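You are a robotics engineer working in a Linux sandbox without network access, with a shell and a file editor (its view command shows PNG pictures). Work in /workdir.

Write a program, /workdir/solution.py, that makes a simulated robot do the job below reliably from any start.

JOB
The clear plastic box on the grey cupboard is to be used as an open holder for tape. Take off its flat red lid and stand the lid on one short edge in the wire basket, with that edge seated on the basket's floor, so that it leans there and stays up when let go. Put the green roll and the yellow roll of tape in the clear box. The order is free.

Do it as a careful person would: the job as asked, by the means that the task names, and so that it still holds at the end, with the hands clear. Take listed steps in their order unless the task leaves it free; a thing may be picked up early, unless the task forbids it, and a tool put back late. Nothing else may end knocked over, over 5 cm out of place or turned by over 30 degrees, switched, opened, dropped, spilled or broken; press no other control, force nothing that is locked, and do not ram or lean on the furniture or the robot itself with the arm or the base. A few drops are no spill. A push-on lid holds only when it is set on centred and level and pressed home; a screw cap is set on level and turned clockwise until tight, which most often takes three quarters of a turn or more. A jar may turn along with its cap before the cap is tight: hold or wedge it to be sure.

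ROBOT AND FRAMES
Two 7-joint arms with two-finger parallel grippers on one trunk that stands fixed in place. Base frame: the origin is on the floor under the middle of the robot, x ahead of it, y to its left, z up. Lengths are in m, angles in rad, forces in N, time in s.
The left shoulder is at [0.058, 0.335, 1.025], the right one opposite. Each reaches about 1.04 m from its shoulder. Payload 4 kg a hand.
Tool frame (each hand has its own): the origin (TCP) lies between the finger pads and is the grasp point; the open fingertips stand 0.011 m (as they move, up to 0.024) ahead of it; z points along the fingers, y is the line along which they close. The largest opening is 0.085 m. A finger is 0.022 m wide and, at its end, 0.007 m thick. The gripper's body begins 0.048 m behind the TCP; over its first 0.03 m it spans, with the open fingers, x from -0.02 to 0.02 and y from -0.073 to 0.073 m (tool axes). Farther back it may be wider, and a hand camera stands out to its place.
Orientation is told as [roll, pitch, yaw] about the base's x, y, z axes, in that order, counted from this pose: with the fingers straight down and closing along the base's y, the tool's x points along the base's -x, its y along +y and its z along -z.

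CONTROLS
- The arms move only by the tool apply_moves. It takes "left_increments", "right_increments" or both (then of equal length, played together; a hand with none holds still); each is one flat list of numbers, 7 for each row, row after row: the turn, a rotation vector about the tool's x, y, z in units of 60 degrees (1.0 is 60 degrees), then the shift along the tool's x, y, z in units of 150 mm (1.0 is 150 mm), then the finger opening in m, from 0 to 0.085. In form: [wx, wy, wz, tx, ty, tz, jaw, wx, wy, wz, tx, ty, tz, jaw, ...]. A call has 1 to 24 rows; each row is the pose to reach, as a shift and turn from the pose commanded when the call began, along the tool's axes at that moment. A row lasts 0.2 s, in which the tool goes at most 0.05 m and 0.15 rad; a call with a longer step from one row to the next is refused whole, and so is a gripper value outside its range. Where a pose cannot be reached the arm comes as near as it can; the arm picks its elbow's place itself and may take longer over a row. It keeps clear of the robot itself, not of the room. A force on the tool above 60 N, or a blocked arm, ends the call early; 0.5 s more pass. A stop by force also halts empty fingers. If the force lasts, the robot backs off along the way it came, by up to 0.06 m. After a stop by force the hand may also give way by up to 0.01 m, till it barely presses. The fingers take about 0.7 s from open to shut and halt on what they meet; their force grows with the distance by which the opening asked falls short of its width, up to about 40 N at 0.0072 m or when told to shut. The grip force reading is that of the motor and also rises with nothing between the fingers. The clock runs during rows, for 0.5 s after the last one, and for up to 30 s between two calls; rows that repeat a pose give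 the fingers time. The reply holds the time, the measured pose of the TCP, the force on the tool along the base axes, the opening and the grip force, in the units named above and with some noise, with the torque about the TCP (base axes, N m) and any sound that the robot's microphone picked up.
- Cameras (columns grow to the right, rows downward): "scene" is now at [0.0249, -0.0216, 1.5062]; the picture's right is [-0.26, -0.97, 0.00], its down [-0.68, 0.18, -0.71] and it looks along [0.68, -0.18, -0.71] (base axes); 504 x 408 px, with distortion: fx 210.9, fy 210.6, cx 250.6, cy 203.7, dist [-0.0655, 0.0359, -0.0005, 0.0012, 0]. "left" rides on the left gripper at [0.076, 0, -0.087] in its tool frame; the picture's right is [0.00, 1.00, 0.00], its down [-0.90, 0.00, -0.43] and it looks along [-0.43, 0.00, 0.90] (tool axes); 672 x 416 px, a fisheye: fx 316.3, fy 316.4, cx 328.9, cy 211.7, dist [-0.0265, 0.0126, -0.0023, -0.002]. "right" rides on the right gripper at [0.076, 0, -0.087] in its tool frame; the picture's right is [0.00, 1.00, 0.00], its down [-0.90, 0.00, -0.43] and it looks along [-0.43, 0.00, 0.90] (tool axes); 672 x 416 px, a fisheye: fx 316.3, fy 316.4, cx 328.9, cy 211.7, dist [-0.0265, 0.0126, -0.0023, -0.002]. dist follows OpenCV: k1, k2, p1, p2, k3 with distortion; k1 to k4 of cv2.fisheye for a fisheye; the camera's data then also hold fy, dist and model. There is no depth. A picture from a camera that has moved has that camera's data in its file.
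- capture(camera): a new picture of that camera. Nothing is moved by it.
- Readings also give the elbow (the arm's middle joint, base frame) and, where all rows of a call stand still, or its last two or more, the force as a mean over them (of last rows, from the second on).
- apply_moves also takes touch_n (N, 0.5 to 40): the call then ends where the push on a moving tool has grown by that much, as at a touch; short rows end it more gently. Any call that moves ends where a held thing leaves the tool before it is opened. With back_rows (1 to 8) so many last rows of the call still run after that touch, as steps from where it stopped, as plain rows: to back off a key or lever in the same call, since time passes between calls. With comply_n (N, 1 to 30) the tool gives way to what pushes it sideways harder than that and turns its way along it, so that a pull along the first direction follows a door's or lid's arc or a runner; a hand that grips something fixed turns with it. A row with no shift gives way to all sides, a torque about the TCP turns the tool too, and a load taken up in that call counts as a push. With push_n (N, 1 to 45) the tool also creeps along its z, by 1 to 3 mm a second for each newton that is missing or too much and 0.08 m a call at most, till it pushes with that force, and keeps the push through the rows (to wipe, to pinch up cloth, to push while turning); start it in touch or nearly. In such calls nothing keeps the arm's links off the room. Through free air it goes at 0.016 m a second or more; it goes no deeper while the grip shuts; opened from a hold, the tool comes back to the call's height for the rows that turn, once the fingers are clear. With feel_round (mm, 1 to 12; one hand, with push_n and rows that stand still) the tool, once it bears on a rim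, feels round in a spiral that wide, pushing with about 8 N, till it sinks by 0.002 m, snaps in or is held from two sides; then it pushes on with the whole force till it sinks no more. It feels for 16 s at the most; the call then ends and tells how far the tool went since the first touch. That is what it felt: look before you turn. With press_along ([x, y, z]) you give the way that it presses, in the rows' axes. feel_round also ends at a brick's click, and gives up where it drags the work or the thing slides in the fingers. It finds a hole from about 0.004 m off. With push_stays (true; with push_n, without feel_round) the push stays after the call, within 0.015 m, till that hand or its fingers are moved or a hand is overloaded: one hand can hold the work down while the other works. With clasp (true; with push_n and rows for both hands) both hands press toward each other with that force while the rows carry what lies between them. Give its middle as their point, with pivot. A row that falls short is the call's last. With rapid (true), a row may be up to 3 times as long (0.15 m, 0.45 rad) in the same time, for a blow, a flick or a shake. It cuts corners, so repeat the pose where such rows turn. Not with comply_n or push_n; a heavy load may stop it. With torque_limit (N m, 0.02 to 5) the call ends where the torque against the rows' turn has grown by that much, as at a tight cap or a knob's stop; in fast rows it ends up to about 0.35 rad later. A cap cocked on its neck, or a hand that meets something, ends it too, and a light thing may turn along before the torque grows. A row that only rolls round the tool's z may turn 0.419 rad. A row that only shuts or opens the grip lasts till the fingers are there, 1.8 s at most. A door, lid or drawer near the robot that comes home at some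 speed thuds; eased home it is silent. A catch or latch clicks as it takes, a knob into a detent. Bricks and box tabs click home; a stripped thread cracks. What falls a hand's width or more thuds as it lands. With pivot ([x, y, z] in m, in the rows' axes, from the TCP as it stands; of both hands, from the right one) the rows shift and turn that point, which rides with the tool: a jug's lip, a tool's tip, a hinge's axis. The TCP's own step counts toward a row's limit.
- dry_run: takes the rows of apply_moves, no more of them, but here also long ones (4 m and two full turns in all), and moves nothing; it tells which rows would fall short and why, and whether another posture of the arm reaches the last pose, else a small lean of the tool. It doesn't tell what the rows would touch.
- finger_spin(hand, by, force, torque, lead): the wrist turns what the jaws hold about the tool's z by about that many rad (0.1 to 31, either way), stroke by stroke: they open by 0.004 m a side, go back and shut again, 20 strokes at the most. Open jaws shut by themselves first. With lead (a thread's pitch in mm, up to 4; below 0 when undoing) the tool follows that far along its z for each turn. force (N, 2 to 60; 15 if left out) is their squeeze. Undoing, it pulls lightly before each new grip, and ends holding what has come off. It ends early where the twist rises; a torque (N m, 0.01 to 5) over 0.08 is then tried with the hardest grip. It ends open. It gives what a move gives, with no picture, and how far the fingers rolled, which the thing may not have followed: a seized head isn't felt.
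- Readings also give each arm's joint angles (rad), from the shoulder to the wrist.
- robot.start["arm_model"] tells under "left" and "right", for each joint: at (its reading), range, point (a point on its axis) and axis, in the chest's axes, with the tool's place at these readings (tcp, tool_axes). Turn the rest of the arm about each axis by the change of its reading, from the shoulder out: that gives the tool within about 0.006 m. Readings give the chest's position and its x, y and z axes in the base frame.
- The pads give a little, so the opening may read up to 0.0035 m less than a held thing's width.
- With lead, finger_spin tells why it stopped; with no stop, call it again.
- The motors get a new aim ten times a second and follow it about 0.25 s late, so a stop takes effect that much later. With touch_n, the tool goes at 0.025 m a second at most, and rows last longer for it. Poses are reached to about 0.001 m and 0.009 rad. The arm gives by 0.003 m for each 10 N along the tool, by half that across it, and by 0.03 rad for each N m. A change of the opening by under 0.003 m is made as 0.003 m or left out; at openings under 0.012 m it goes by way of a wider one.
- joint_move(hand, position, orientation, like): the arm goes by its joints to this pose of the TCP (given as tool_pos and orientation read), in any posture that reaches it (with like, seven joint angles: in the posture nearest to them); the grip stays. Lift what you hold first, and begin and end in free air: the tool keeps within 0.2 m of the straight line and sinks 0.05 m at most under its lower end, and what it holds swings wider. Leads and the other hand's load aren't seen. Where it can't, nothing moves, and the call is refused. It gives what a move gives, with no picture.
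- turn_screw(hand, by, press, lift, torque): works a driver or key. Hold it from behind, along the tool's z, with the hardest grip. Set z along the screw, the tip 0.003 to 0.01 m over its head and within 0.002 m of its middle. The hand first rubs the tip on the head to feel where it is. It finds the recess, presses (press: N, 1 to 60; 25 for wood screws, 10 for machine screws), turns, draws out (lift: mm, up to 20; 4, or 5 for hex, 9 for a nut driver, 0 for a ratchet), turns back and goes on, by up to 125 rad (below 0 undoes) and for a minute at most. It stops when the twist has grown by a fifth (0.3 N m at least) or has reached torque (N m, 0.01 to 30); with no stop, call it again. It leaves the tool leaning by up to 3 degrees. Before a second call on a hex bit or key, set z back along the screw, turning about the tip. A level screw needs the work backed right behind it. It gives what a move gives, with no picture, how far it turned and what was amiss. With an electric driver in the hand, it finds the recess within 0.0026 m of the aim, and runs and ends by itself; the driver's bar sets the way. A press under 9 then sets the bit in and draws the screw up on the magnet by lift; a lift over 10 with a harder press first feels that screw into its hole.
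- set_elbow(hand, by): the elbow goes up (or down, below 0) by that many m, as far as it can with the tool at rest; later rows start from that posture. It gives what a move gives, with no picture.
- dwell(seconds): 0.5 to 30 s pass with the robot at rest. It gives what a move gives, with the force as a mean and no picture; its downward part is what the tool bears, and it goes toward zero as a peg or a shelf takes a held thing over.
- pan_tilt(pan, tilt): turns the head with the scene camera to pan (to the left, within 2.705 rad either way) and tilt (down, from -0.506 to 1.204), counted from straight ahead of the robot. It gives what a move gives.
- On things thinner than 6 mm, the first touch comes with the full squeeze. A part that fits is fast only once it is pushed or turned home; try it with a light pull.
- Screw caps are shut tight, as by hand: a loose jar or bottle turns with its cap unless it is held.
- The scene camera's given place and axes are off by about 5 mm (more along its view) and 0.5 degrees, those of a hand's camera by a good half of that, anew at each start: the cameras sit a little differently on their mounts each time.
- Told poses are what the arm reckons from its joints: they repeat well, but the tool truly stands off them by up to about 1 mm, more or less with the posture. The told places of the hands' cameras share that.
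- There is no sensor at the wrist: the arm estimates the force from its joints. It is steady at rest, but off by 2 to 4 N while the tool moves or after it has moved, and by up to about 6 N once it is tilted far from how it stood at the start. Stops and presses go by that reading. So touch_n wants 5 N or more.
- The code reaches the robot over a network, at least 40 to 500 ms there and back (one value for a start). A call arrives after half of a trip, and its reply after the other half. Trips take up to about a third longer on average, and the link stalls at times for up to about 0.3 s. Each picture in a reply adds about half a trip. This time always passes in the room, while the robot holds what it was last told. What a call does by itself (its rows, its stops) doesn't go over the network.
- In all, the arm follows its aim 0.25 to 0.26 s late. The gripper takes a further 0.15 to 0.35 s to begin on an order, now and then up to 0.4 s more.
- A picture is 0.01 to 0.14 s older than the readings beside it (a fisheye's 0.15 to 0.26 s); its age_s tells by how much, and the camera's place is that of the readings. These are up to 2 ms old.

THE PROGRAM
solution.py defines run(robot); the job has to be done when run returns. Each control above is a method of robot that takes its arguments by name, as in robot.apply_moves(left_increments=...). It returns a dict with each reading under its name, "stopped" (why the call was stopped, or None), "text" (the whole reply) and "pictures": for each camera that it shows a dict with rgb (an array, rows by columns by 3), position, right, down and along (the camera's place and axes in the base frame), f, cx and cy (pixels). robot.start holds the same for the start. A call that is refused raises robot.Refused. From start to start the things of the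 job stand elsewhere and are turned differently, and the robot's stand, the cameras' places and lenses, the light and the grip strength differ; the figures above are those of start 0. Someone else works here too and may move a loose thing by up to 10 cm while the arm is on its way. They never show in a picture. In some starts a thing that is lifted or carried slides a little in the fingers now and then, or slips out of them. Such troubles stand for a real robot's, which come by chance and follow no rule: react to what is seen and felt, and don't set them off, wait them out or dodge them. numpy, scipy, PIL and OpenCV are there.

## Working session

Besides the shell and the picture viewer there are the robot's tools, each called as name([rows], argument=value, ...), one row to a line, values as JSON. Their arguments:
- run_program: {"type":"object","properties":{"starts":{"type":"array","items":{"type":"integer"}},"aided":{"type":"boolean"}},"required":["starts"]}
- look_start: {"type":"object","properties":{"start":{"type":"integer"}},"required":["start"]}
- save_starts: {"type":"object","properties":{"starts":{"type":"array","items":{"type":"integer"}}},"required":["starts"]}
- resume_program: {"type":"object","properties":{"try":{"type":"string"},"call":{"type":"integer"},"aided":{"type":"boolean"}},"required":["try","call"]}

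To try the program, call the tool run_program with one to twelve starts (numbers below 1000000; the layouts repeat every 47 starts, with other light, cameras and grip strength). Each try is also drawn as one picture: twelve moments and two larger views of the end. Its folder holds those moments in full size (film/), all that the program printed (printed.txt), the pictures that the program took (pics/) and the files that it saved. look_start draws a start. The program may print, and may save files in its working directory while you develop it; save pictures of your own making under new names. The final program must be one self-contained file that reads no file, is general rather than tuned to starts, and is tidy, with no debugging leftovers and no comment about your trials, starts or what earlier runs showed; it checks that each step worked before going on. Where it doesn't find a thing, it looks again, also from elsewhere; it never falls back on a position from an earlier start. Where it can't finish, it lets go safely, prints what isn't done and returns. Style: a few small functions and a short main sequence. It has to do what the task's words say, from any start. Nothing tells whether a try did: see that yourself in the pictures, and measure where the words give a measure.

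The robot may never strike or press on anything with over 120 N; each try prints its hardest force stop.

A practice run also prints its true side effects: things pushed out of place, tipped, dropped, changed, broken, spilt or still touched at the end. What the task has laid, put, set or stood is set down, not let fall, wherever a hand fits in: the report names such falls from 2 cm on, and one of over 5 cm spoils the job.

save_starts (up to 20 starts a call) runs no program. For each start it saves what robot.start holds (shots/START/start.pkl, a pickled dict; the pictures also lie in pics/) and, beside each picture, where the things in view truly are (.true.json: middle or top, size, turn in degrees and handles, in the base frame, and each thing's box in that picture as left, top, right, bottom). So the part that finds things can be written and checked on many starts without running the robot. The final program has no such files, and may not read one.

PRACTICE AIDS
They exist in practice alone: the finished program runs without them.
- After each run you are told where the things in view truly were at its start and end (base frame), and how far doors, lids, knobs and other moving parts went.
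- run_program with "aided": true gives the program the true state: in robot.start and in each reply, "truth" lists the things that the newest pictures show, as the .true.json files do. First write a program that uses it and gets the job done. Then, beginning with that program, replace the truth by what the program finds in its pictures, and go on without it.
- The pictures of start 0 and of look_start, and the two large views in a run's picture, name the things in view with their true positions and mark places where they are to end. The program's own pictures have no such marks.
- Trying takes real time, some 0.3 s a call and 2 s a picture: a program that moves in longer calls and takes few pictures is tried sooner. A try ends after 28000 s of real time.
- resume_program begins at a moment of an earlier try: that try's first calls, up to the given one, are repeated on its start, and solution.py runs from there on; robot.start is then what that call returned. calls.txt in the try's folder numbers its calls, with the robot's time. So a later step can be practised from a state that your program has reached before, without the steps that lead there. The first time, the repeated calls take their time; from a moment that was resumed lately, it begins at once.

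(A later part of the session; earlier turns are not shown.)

run_program(starts=[46,1003,1007,1011,1015,1019,1023,1027,1031,1037,1041,1044])

```text
start 46: the program ran to its end; ended at 349 s after 184 calls; force stops 0; side effects: none; picture: runs/064_start46/film.png
truly, at the start (base frame, m): store box middle [0.8, 0.045, 0.83], turned 51.0 degrees; lid middle [0.8, 0.045, 0.859], turned 51.0 degrees; wire basket middle [1.003, 0.069, 0.83], turned -48.0 degrees; insulating tape middle [0.871, 0.218, 0.809], turned -71.0 degrees; insulating tape middle [0.554, -0.112, 0.809], turned 4.0 degrees
truly, at the end (base frame, m): store box middle [0.797, 0.044, 0.83], turned 51.0 degrees; lid middle [0.976, 0.085, 0.9], turned -124.0 degrees; wire basket middle [1.001, 0.07, 0.83], turned -49.0 degrees; insulating tape middle [0.822, 0.074, 0.813], turned -98.0 degrees; insulating tape middle [0.772, 0.014, 0.813], turned -23.0 degrees; buffed ring middle [0.773, 0.213, 0.801], turned 161.0 degrees; buffed ring middle [0.803, 0.231, 0.801], turned 61.0 degrees; buffed ring middle [0.815, 0.266, 0.801], turned -39.0 degrees; cleaner timer dial middle [0.924, 0.344, 0.862], turned to 0.0 degrees (shut 0.0, open 150.0); cleaner lid middle [1.021, 0.317, 0.926], turned to -0.0 degrees (shut 0.0, open 105.0); cleaner start key middle [0.978, 0.393, 0.856], slid to -0.0 (shut 0.0, open 0.002); ultrasonic cleaner middle [1.014, 0.322, 0.861], turned -129.0 degrees
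truly, parts that move: cleaner timer dial turns from 0 (shut) to 150 (open) degrees: 0 at the start, 0 to 0 on the way, 0 at the end; cleaner lid turns from 0 (shut) to 105 (open) degrees: -0 at the start, -0 to -0 on the way, -0 at the end; cleaner start key slides from 0 (shut) to 2 (open) mm: -0 at the start, -0 to -0 on the way, -0 at the end; right low cupboard door turns from 0 (shut) to 108 (open) degrees: 0 at the start, 0 to 0 on the way, 0 at the end; top drawer slides from 0 (shut) to 315 (open) mm: 0 at the start, 0 to 0 on the way, 0 at the end
The job is done.

start 1003: the program ran to its end; ended at 569 s after 267 calls; force stops 0; side effects: none; picture: runs/064_start1003/film.png
truly, at the start (base frame, m): store box middle [0.66, 0.537, 0.83], turned 86.0 degrees; lid middle [0.66, 0.537, 0.859], turned 86.0 degrees; wire basket middle [0.809, 0.659, 0.83], turned -133.0 degrees; insulating tape middle [0.53, 0.448, 0.809], turned 26.0 degrees; insulating tape middle [0.557, 0.236, 0.809], turned -17.0 degrees; buffed ring middle [0.541, 0.658, 0.801], turned -164.0 degrees; buffed ring middle [0.555, 0.69, 0.801], turned 96.0 degrees; buffed ring middle [0.545, 0.726, 0.801], turned -4.0 degrees; cleaner timer dial middle [0.59, 0.853, 0.862], turned to 0.0 degrees (shut 0.0, open 150.0)
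truly, at the end (base frame, m): store box middle [0.662, 0.541, 0.83], turned 65.0 degrees; lid middle [0.783, 0.647, 0.9], turned 128.0 degrees; wire basket middle [0.809, 0.661, 0.83], turned -132.0 degrees; insulating tape middle [0.677, 0.577, 0.813], turned 65.0 degrees; insulating tape middle [0.645, 0.507, 0.813], turned -61.0 degrees; buffed ring middle [0.541, 0.658, 0.801], turned -164.0 degrees; buffed ring middle [0.555, 0.69, 0.801], turned 96.0 degrees; buffed ring middle [0.545, 0.726, 0.801], turned -4.0 degrees; cleaner timer dial middle [0.59, 0.853, 0.862], turned to 0.0 degrees (shut 0.0, open 150.0); cleaner lid middle [0.684, 0.886, 0.926], turned to -0.0 degrees (shut 0.0, open 105.0); ultrasonic cleaner middle [0.676, 0.886, 0.861], turned -94.0 degrees
truly, parts that move: cleaner timer dial turns from 0 (shut) to 150 (open) degrees: 0 at the start, 0 to 0 on the way, 0 at the end; cleaner lid turns from 0 (shut) to 105 (open) degrees: -0 at the start, -0 to -0 on the way, -0 at the end; cleaner start key slides from 0 (shut) to 2 (open) mm: -0 at the start, -0 to -0 on the way, -0 at the end; right low cupboard door turns from 0 (shut) to 108 (open) degrees: 0 at the start, 0 to 0 on the way, 0 at the end; top drawer slides from 0 (shut) to 315 (open) mm: 0 at the start, 0 to 0 on the way, 0 at the end
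The job is done.

start 1007: the program ran to its end; ended at 452 s after 192 calls; force stops 0; side effects: none; picture: runs/064_start1007/film.png
truly, at the start (base frame, m): store box middle [0.825, -0.137, 0.83], turned 38.0 degrees; lid middle [0.825, -0.137, 0.859], turned 38.0 degrees; wire basket middle [0.754, -0.003, 0.83], turned -44.0 degrees; insulating tape middle [0.673, -0.067, 0.809], turned -31.0 degrees; insulating tape middle [0.593, -0.113, 0.809], turned -123.0 degrees
truly, at the end (base frame, m): store box middle [0.82, -0.139, 0.83], turned 38.0 degrees; lid middle [0.765, -0.027, 0.901], turned 38.0 degrees; wire basket middle [0.752, -0.002, 0.83], turned -43.0 degrees; insulating tape middle [0.848, -0.114, 0.813], turned -42.0 degrees; insulating tape middle [0.789, -0.16, 0.813], turned 67.0 degrees; buffed ring middle [0.834, 0.033, 0.801], turned 148.0 degrees; buffed ring middle [0.867, 0.044, 0.801], turned 48.0 degrees; buffed ring middle [0.886, 0.076, 0.801], turned -52.0 degrees; cleaner timer dial middle [1.01, 0.129, 0.862], turned to 0.0 degrees (shut 0.0, open 150.0); cleaner lid middle [1.098, 0.082, 0.926], turned to -0.0 degrees (shut 0.0, open 105.0); ultrasonic cleaner middle [1.093, 0.089, 0.861], turned -142.0 degrees; cleaner start key middle [1.073, 0.165, 0.856], slid to -0.0 (shut 0.0, open 0.002)
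truly, parts that move: cleaner timer dial turns from 0 (shut) to 150 (open) degrees: 0 at the start, 0 to 0 on the way, 0 at the end; cleaner lid turns from 0 (shut) to 105 (open) degrees: -0 at the start, -0 to -0 on the way, -0 at the end; cleaner start key slides from 0 (shut) to 2 (open) mm: -0 at the start, -0 to -0 on the way, -0 at the end; right low cupboard door turns from 0 (shut) to 108 (open) degrees: 0 at the start, 0 to 0 on the way, 0 at the end
The job is done.

start 1011: the program ran to its end; ended at 386 s after 186 calls; force stops 0; side effects: none; picture: runs/064_start1011/film.png
truly, at the start (base frame, m): store box middle [0.757, -0.022, 0.83], turned 47.0 degrees; lid middle [0.757, -0.022, 0.859], turned 47.0 degrees; wire basket middle [0.875, 0.09, 0.83], turned -53.0 degrees; insulating tape middle [0.692, 0.078, 0.809], turned -162.0 degrees; insulating tape middle [0.563, -0.134, 0.809], turned -141.0 degrees
truly, at the end (base frame, m): store box middle [0.759, -0.02, 0.83], turned 46.0 degrees; lid middle [0.848, 0.108, 0.901], turned -142.0 degrees; wire basket middle [0.874, 0.09, 0.83], turned -53.0 degrees; insulating tape middle [0.786, 0.009, 0.813], turned 152.0 degrees; insulating tape middle [0.731, -0.047, 0.813], turned -149.0 degrees; buffed ring middle [0.741, 0.147, 0.801], turned 157.0 degrees; buffed ring middle [0.772, 0.163, 0.801], turned 57.0 degrees; buffed ring middle [0.787, 0.197, 0.801], turned -43.0 degrees; cleaner timer dial middle [0.901, 0.268, 0.862], turned to 0.0 degrees (shut 0.0, open 150.0); cleaner lid middle [0.996, 0.234, 0.926], turned to -0.0 degrees (shut 0.0, open 105.0); cleaner start key middle [0.959, 0.313, 0.856], slid to -0.0 (shut 0.0, open 0.002); ultrasonic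 cleaner middle [0.989, 0.24, 0.861], turned -133.0 degrees
truly, parts that move: cleaner timer dial turns from 0 (shut) to 150 (open) degrees: 0 at the start, 0 to 0 on the way, 0 at the end; cleaner lid turns from 0 (shut) to 105 (open) degrees: -0 at the start, -0 to -0 on the way, -0 at the end; cleaner start key slides from 0 (shut) to 2 (open) mm: -0 at the start, -0 to -0 on the way, -0 at the end; right low cupboard door turns from 0 (shut) to 108 (open) degrees: 0 at the start, 0 to 0 on the way, 0 at the end; top drawer slides from 0 (shut) to 315 (open) mm: 0 at the start, 0 to 0 on the way, 0 at the end
The job is done.

start 1015: the program ran to its end; ended at 413 s after 215 calls; force stops 0; side effects: none; picture: runs/064_start1015/film.png
truly, at the start (base frame, m): store box middle [0.798, -0.003, 0.83], turned 45.0 degrees; lid middle [0.798, -0.003, 0.859], turned 45.0 degrees; wire basket middle [0.954, 0.079, 0.83], turned 110.0 degrees; insulating tape middle [0.545, -0.031, 0.809], turned -4.0 degrees; insulating tape middle [0.6, -0.139, 0.809], turned 0.0 degrees
truly, at the end (base frame, m): store box middle [0.775, -0.016, 0.83], turned 49.0 degrees; lid middle [0.954, 0.048, 0.901], turned 19.0 degrees; wire basket middle [0.953, 0.079, 0.83], turned 110.0 degrees; insulating tape middle [0.802, 0.012, 0.813], turned -69.0 degrees; insulating tape middle [0.749, -0.044, 0.813], turned -12.0 degrees; buffed ring middle [0.788, 0.166, 0.801], turned 155.0 degrees; buffed ring middle [0.82, 0.181, 0.801], turned 55.0 degrees; buffed ring middle [0.836, 0.215, 0.801], turned -45.0 degrees; cleaner timer dial middle [0.953, 0.281, 0.862], turned to 0.0 degrees (shut 0.0, open 150.0); cleaner lid middle [1.046, 0.244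, 0.926], turned to -0.0 degrees (shut 0.0, open 105.0); ultrasonic cleaner middle [1.04, 0.25, 0.861], turned -135.0 degrees; cleaner start key middle [1.012, 0.324, 0.856], slid to -0.0 (shut 0.0, open 0.002)
truly, parts that move: cleaner timer dial turns from 0 (shut) to 150 (open) degrees: 0 at the start, 0 to 0 on the way, 0 at the end; cleaner lid turns from 0 (shut) to 105 (open) degrees: -0 at the start, -0 to -0 on the way, -0 at the end; cleaner start key slides from 0 (shut) to 2 (open) mm: -0 at the start, -0 to -0 on the way, -0 at the end; top drawer slides from 0 (shut) to 315 (open) mm: 0 at the start, 0 to 0 on the way, 0 at the end; right low cupboard door turns from 0 (shut) to 108 (open) degrees: 0 at the start, 0 to 0 on the way, 0 at the end
Trouble: the fingers missed the yellow roll
The job is done.

start 1019: the program ran to its end; ended at 429 s after 194 calls; force stops 0; side effects: none; picture: runs/064_start1019/film.png
truly, at the start (base frame, m): store box middle [0.831, 0.002, 0.83], turned 44.0 degrees; lid middle [0.831, 0.002, 0.859], turned 44.0 degrees; wire basket middle [1.014, 0.034, 0.83], turned 137.0 degrees; insulating tape middle [0.891, 0.126, 0.809], turned 127.0 degrees; insulating tape middle [0.555, -0.081, 0.809], turned 160.0 degrees
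truly, at the end (base frame, m): store box middle [0.81, -0.019, 0.83], turned 44.0 degrees; lid middle [0.984, 0.046, 0.901], turned -126.0 degrees; wire basket middle [1.012, 0.033, 0.83], turned 138.0 degrees; insulating tape middle [0.839, 0.006, 0.813], turned 115.0 degrees; insulating tape middle [0.787, -0.044, 0.813], turned 139.0 degrees; buffed ring middle [0.823, 0.171, 0.801], turned 154.0 degrees; buffed ring middle [0.854, 0.186, 0.801], turned 54.0 degrees; buffed ring middle [0.87, 0.219, 0.801], turned -46.0 degrees; cleaner timer dial middle [0.988, 0.284, 0.862], turned to 0.0 degrees (shut 0.0, open 150.0); cleaner lid middle [1.081, 0.246, 0.926], turned to -0.0 degrees (shut 0.0, open 105.0); ultrasonic cleaner middle [1.075, 0.252, 0.861], turned -136.0 degrees; cleaner start key middle [1.047, 0.327, 0.856], slid to -0.0 (shut 0.0, open 0.002)
truly, parts that move: cleaner lid turns from 0 (shut) to 105 (open) degrees: -0 at the start, -0 to -0 on the way, -0 at the end; cleaner timer dial turns from 0 (shut) to 150 (open) degrees: 0 at the start, 0 to 0 on the way, 0 at the end; right low cupboard door turns from 0 (shut) to 108 (open) degrees: 0 at the start, 0 to 0 on the way, 0 at the end; cleaner start key slides from 0 (shut) to 2 (open) mm: -0 at the start, -0 to -0 on the way, -0 at the end; top drawer slides from 0 (shut) to 315 (open) mm: 0 at the start, 0 to 0 on the way, 0 at the end
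The job is done.

start 1023: the program ran to its end; ended at 481 s after 249 calls; force stops 0; side effects: none; picture: runs/064_start1023/film.png
truly, at the start (base frame, m): store box middle [0.764, -0.04, 0.83], turned 44.0 degrees; lid middle [0.764, -0.04, 0.859], turned 44.0 degrees; wire basket middle [0.883, 0.11, 0.83], turned 148.0 degrees; insulating tape middle [0.64, -0.13, 0.809], turned -23.0 degrees; insulating tape middle [0.648, -0.299, 0.809], turned -65.0 degrees
truly, at the end (base frame, m): store box middle [0.764, -0.038, 0.83], turned 44.0 degrees; lid middle [0.856, 0.118, 0.9], turned -104.0 degrees; wire basket middle [0.883, 0.112, 0.83], turned 147.0 degrees; insulating tape middle [0.792, -0.012, 0.813], turned -82.0 degrees; insulating tape middle [0.741, -0.062, 0.813], turned -142.0 degrees; buffed ring middle [0.755, 0.13, 0.801], turned 154.0 degrees; buffed ring middle [0.787, 0.145, 0.801], turned 54.0 degrees; buffed ring middle [0.803, 0.178, 0.801], turned -46.0 degrees; cleaner timer dial middle [0.92, 0.244, 0.862], turned to 0.0 degrees (shut 0.0, open 150.0); cleaner lid middle [1.013, 0.206, 0.926], turned to -0.0 degrees (shut 0.0, open 105.0); cleaner start key middle [0.979, 0.287, 0.856], slid to -0.0 (shut 0.0, open 0.002); ultrasonic cleaner middle [1.007, 0.212, 0.861], turned -136.0 degrees
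truly, parts that move: cleaner timer dial turns from 0 (shut) to 150 (open) degrees: 0 at the start, 0 to 0 on the way, 0 at the end; cleaner lid turns from 0 (shut) to 105 (open) degrees: -0 at the start, -0 to -0 on the way, -0 at the end; cleaner start key slides from 0 (shut) to 2 (open) mm: -0 at the start, -0 to -0 on the way, -0 at the end; right low cupboard door turns from 0 (shut) to 108 (open) degrees: 0 at the start, 0 to 0 on the way, 0 at the end; top drawer slides from 0 (shut) to 315 (open) mm: 0 at the start, 0 to 0 on the way, 0 at the end
Trouble: the fingers missed the yellow roll
The job is done.

start 1027: the program ran to its end; ended at 414 s after 214 calls; force stops 0; side effects: none; picture: runs/064_start1027/film.png
truly, at the start (base frame, m): store box middle [0.844, 0.014, 0.83], turned 49.0 degrees; lid middle [0.844, 0.014, 0.859], turned 49.0 degrees; wire basket middle [0.933, 0.16, 0.83], turned -128.0 degrees; insulating tape middle [0.719, 0.082, 0.809], turned 65.0 degrees; insulating tape middle [0.505, -0.083, 0.809], turned 109.0 degrees
truly, at the end (base frame, m): store box middle [0.824, -0.011, 0.83], turned 47.0 degrees; lid middle [0.908, 0.144, 0.9], turned 134.0 degrees; wire basket middle [0.933, 0.16, 0.83], turned -128.0 degrees; insulating tape middle [0.851, 0.017, 0.813], turned 0.0 degrees; insulating tape middle [0.801, -0.039, 0.813], turned 97.0 degrees; buffed ring middle [0.823, 0.182, 0.801], turned 159.0 degrees; buffed ring middle [0.854, 0.2, 0.801], turned 59.0 degrees; buffed ring middle [0.867, 0.234, 0.801], turned -41.0 degrees; cleaner timer dial middle [0.979, 0.308, 0.862], turned to 0.0 degrees (shut 0.0, open 150.0); cleaner lid middle [1.075, 0.278, 0.926], turned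 to -0.0 degrees (shut 0.0, open 105.0); cleaner start key middle [1.035, 0.355, 0.856], slid to -0.0 (shut 0.0, open 0.002); ultrasonic cleaner middle [1.068, 0.283, 0.861], turned -131.0 degrees
truly, parts that move: cleaner timer dial turns from 0 (shut) to 150 (open) degrees: 0 at the start, 0 to 0 on the way, 0 at the end; cleaner lid turns from 0 (shut) to 105 (open) degrees: -0 at the start, -0 to -0 on the way, -0 at the end; cleaner start key slides from 0 (shut) to 2 (open) mm: -0 at the start, -0 to -0 on the way, -0 at the end; right low cupboard door turns from 0 (shut) to 108 (open) degrees: 0 at the start, 0 to 0 on the way, 0 at the end; top drawer slides from 0 (shut) to 315 (open) mm: 0 at the start, 0 to 0 on the way, 0 at the end
The job is done.

start 1031: the program ran to its end; ended at 511 s after 267 calls; force stops 0; side effects: none; picture: runs/064_start1031/film.png
truly, at the start (base frame, m): store box middle [0.823, -0.049, 0.83], turned 41.0 degrees; lid middle [0.823, -0.049, 0.859], turned 41.0 degrees; wire basket middle [0.966, -0.102, 0.83], turned 32.0 degrees; insulating tape middle [0.694, 0.006, 0.809], turned -90.0 degrees; insulating tape middle [0.707, -0.124, 0.809], turned -111.0 degrees
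truly, at the end (base frame, m): store box middle [0.8, -0.068, 0.83], turned 40.0 degrees; lid middle [0.934, -0.109, 0.901], turned -63.0 degrees; wire basket middle [0.964, -0.102, 0.83], turned 32.0 degrees; insulating tape middle [0.825, -0.045, 0.813], turned -84.0 degrees; insulating tape middle [0.77, -0.089, 0.813], turned -78.0 degrees; buffed ring middle [0.825, 0.121, 0.801], turned 151.0 degrees; buffed ring middle [0.858, 0.134, 0.801], turned 51.0 degrees; buffed ring middle [0.876, 0.166, 0.801], turned -49.0 degrees; cleaner timer dial middle [0.997, 0.225, 0.862], turned to 0.0 degrees (shut 0.0, open 150.0); cleaner lid middle [1.087, 0.181, 0.926], turned to -0.0 degrees (shut 0.0, open 105.0); ultrasonic cleaner middle [1.081, 0.188, 0.861], turned -139.0 degrees
truly, parts that move: cleaner lid turns from 0 (shut) to 105 (open) degrees: -0 at the start, -0 to -0 on the way, -0 at the end; cleaner timer dial turns from 0 (shut) to 150 (open) degrees: 0 at the start, 0 to 0 on the way, 0 at the end; cleaner start key slides from 0 (shut) to 2 (open) mm: -0 at the start, -0 to -0 on the way, -0 at the end; right low cupboard door turns from 0 (shut) to 108 (open) degrees: 0 at the start, 0 to 0 on the way, 0 at the end; top drawer slides from 0 (shut) to 315 (open) mm: 0 at the start, 0 to 0 on the way, 0 at the end
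Trouble: the right arm was stopped
Trouble: the lid is not between the fingers
The job is done.

start 1037: the program ran to its end; ended at 465 s after 221 calls; force stops 0; side effects: none; picture: runs/064_start1037/film.png
truly, at the start (base frame, m): store box middle [0.826, -0.099, 0.83], turned 40.0 degrees; lid middle [0.826, -0.099, 0.859], turned 40.0 degrees; wire basket middle [1.002, -0.139, 0.83], turned -143.0 degrees; insulating tape middle [0.76, 0.023, 0.809], turned 29.0 degrees; insulating tape middle [0.514, -0.224, 0.809], turned 8.0 degrees
truly, at the end (base frame, m): store box middle [0.802, -0.119, 0.83], turned 41.0 degrees; lid middle [0.975, -0.15, 0.901], turned -57.0 degrees; wire basket middle [1.003, -0.139, 0.83], turned -142.0 degrees; insulating tape middle [0.829, -0.092, 0.813], turned -18.0 degrees; insulating tape middle [0.773, -0.14, 0.813], turned 153.0 degrees; buffed ring middle [0.829, 0.071, 0.801], turned 150.0 degrees; buffed ring middle [0.861, 0.084, 0.801], turned 50.0 degrees; buffed ring middle [0.879, 0.116, 0.801], turned -50.0 degrees; cleaner timer dial middle [1.001, 0.173, 0.862], turned to 0.0 degrees (shut 0.0, open 150.0); cleaner lid middle [1.091, 0.129, 0.926], turned to -0.0 degrees (shut 0.0, open 105.0); ultrasonic cleaner middle [1.085, 0.136, 0.861], turned -140.0 degrees; cleaner start key middle [1.063, 0.212, 0.856], slid to -0.0 (shut 0.0, open 0.002)
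truly, parts that move: cleaner lid turns from 0 (shut) to 105 (open) degrees: -0 at the start, -0 to -0 on the way, -0 at the end; cleaner timer dial turns from 0 (shut) to 150 (open) degrees: 0 at the start, 0 to 0 on the way, 0 at the end; cleaner start key slides from 0 (shut) to 2 (open) mm: -0 at the start, -0 to -0 on the way, -0 at the end; right low cupboard door turns from 0 (shut) to 108 (open) degrees: 0 at the start, 0 to 0 on the way, 0 at the end; top drawer slides from 0 (shut) to 315 (open) mm: 0 at the start, 0 to 0 on the way, 0 at the end; second drawer slides from 0 (shut) to 315 (open) mm: 0 at the start, 0 to 0 on the way, 0 at the end
Trouble: the fingers missed the green roll
The job is done.

start 1041: the program ran to its end; ended at 346 s after 188 calls; force stops 0; side effects: none; picture: runs/064_start1041/film.png
truly, at the start (base frame, m): store box middle [0.8, -0.098, 0.83], turned 39.0 degrees; lid middle [0.8, -0.098, 0.859], turned 39.0 degrees; wire basket middle [0.922, -0.018, 0.83], turned 129.0 degrees; insulating tape middle [0.644, -0.02, 0.809], turned -10.0 degrees; insulating tape middle [0.537, -0.09, 0.809], turned -110.0 degrees
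truly, at the end (base frame, m): store box middle [0.799, -0.098, 0.83], turned 40.0 degrees; lid middle [0.898, -0.004, 0.9], turned -129.0 degrees; wire basket middle [0.922, -0.02, 0.83], turned 129.0 degrees; insulating tape middle [0.826, -0.074, 0.813], turned -55.0 degrees; insulating tape middle [0.77, -0.124, 0.813], turned 157.0 degrees; buffed ring middle [0.806, 0.071, 0.801], turned 149.0 degrees; buffed ring middle [0.839, 0.084, 0.801], turned 49.0 degrees; buffed ring middle [0.858, 0.115, 0.801], turned -51.0 degrees; cleaner timer dial middle [0.98, 0.171, 0.862], turned to 0.0 degrees (shut 0.0, open 150.0); cleaner lid middle [1.069, 0.125, 0.926], turned to -0.0 degrees (shut 0.0, open 105.0); ultrasonic cleaner middle [1.064, 0.132, 0.861], turned -141.0 degrees; cleaner start key middle [1.043, 0.208, 0.856], slid to -0.0 (shut 0.0, open 0.002)
truly, parts that move: cleaner timer dial turns from 0 (shut) to 150 (open) degrees: 0 at the start, 0 to 0 on the way, 0 at the end; cleaner lid turns from 0 (shut) to 105 (open) degrees: -0 at the start, -0 to -0 on the way, -0 at the end; cleaner start key slides from 0 (shut) to 2 (open) mm: -0 at the start, -0 to -0 on the way, -0 at the end; right low cupboard door turns from 0 (shut) to 108 (open) degrees: 0 at the start, 0 to 0 on the way, 0 at the end
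The job is done.

start 1044: the program ran to its end; ended at 493 s after 244 calls; force stops 0; side effects: none; picture: runs/064_start1044/film.png
truly, at the start (base frame, m): store box middle [0.845, 0.071, 0.83], turned 51.0 degrees; lid middle [0.845, 0.071, 0.859], turned 51.0 degrees; wire basket middle [0.914, 0.208, 0.83], turned -129.0 degrees; insulating tape middle [0.712, -0.041, 0.809], turned -14.0 degrees; insulating tape middle [0.632, 0.049, 0.809], turned -6.0 degrees
truly, at the end (base frame, m): store box middle [0.818, 0.042, 0.83], turned 48.0 degrees; lid middle [0.938, 0.224, 0.901], turned 136.0 degrees; wire basket middle [0.914, 0.208, 0.83], turned -129.0 degrees; insulating tape middle [0.845, 0.069, 0.813], turned -9.0 degrees; insulating tape middle [0.794, 0.015, 0.813], turned -59.0 degrees; buffed ring middle [0.817, 0.239, 0.801], turned 161.0 degrees; buffed ring middle [0.847, 0.257, 0.801], turned 61.0 degrees; buffed ring middle [0.859, 0.292, 0.801], turned -39.0 degrees; cleaner timer dial middle [0.968, 0.371, 0.862], turned to 0.0 degrees (shut 0.0, open 150.0); cleaner lid middle [1.065, 0.344, 0.926], turned to -0.0 degrees (shut 0.0, open 105.0); ultrasonic cleaner middle [1.058, 0.349, 0.861], turned -129.0 degrees; cleaner start key middle [1.022, 0.42, 0.856], slid to -0.0 (shut 0.0, open 0.002)
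truly, parts that move: cleaner timer dial turns from 0 (shut) to 150 (open) degrees: 0 at the start, 0 to 0 on the way, 0 at the end; cleaner lid turns from 0 (shut) to 105 (open) degrees: -0 at the start, -0 to -0 on the way, -0 at the end; cleaner start key slides from 0 (shut) to 2 (open) mm: -0 at the start, -0 to -0 on the way, -0 at the end; right low cupboard door turns from 0 (shut) to 108 (open) degrees: 0 at the start, 0 to 0 on the way, 0 at the end; top drawer slides from 0 (shut) to 315 (open) mm: 0 at the start, 0 to 0 on the way, 0 at the end
Trouble: the fingers missed the green roll
The job is done.
```

View /workdir/runs/064_start1031/film.png

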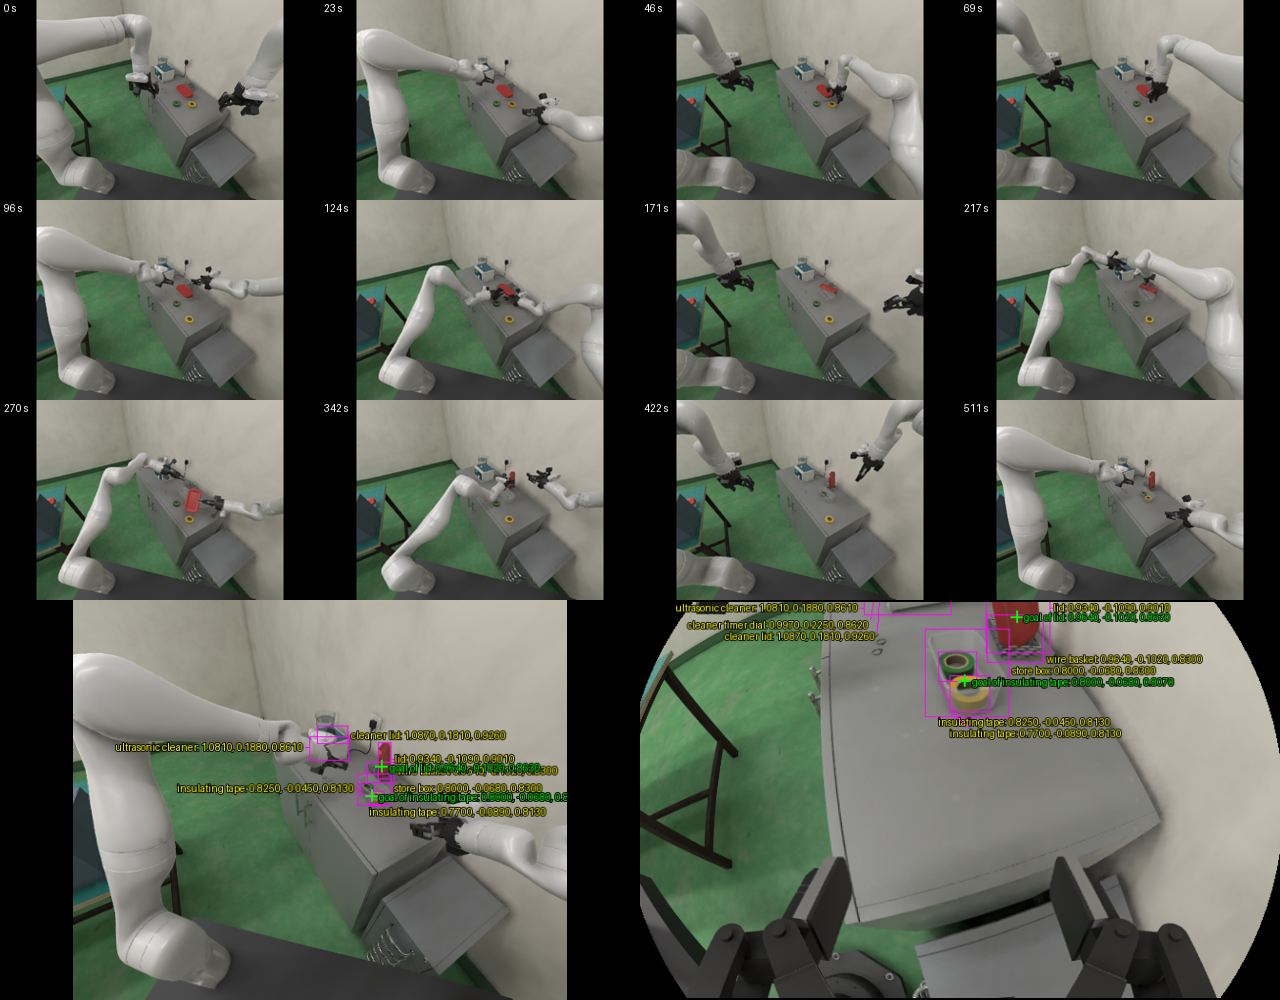

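```bash
cd /workdir && ls runs/064_start1031 runs/064_start1031/film; ls runs/064_start1031/pics | tail -6; grep -n -i -E "stop|left the|slip|thud" runs/064_start1031/calls.txt | cut -c1-220 | head; head -3 runs/064_start1031/calls.txt | cut -c1-200; cmp solution.py dev/final_064.py && echo same
```

```text
runs/064_start1031:
calls.txt
film
film.png
pics
printed.txt
solution.py

runs/064_start1031/film:
00_0s.png
01_23s.png
02_46s.png
03_69s.png
04_96s.png
05_124s.png
06_171s.png
07_217s.png
08_270s.png
09_342s.png
10_422s.png
11_511s.png
292_right.json
292_right.png
309_left.json
309_left.png
311_right.json
311_right.png
1 5.4 s joint_move
2 9.7 s joint_move
3 10.5 s apply_moves
same
```

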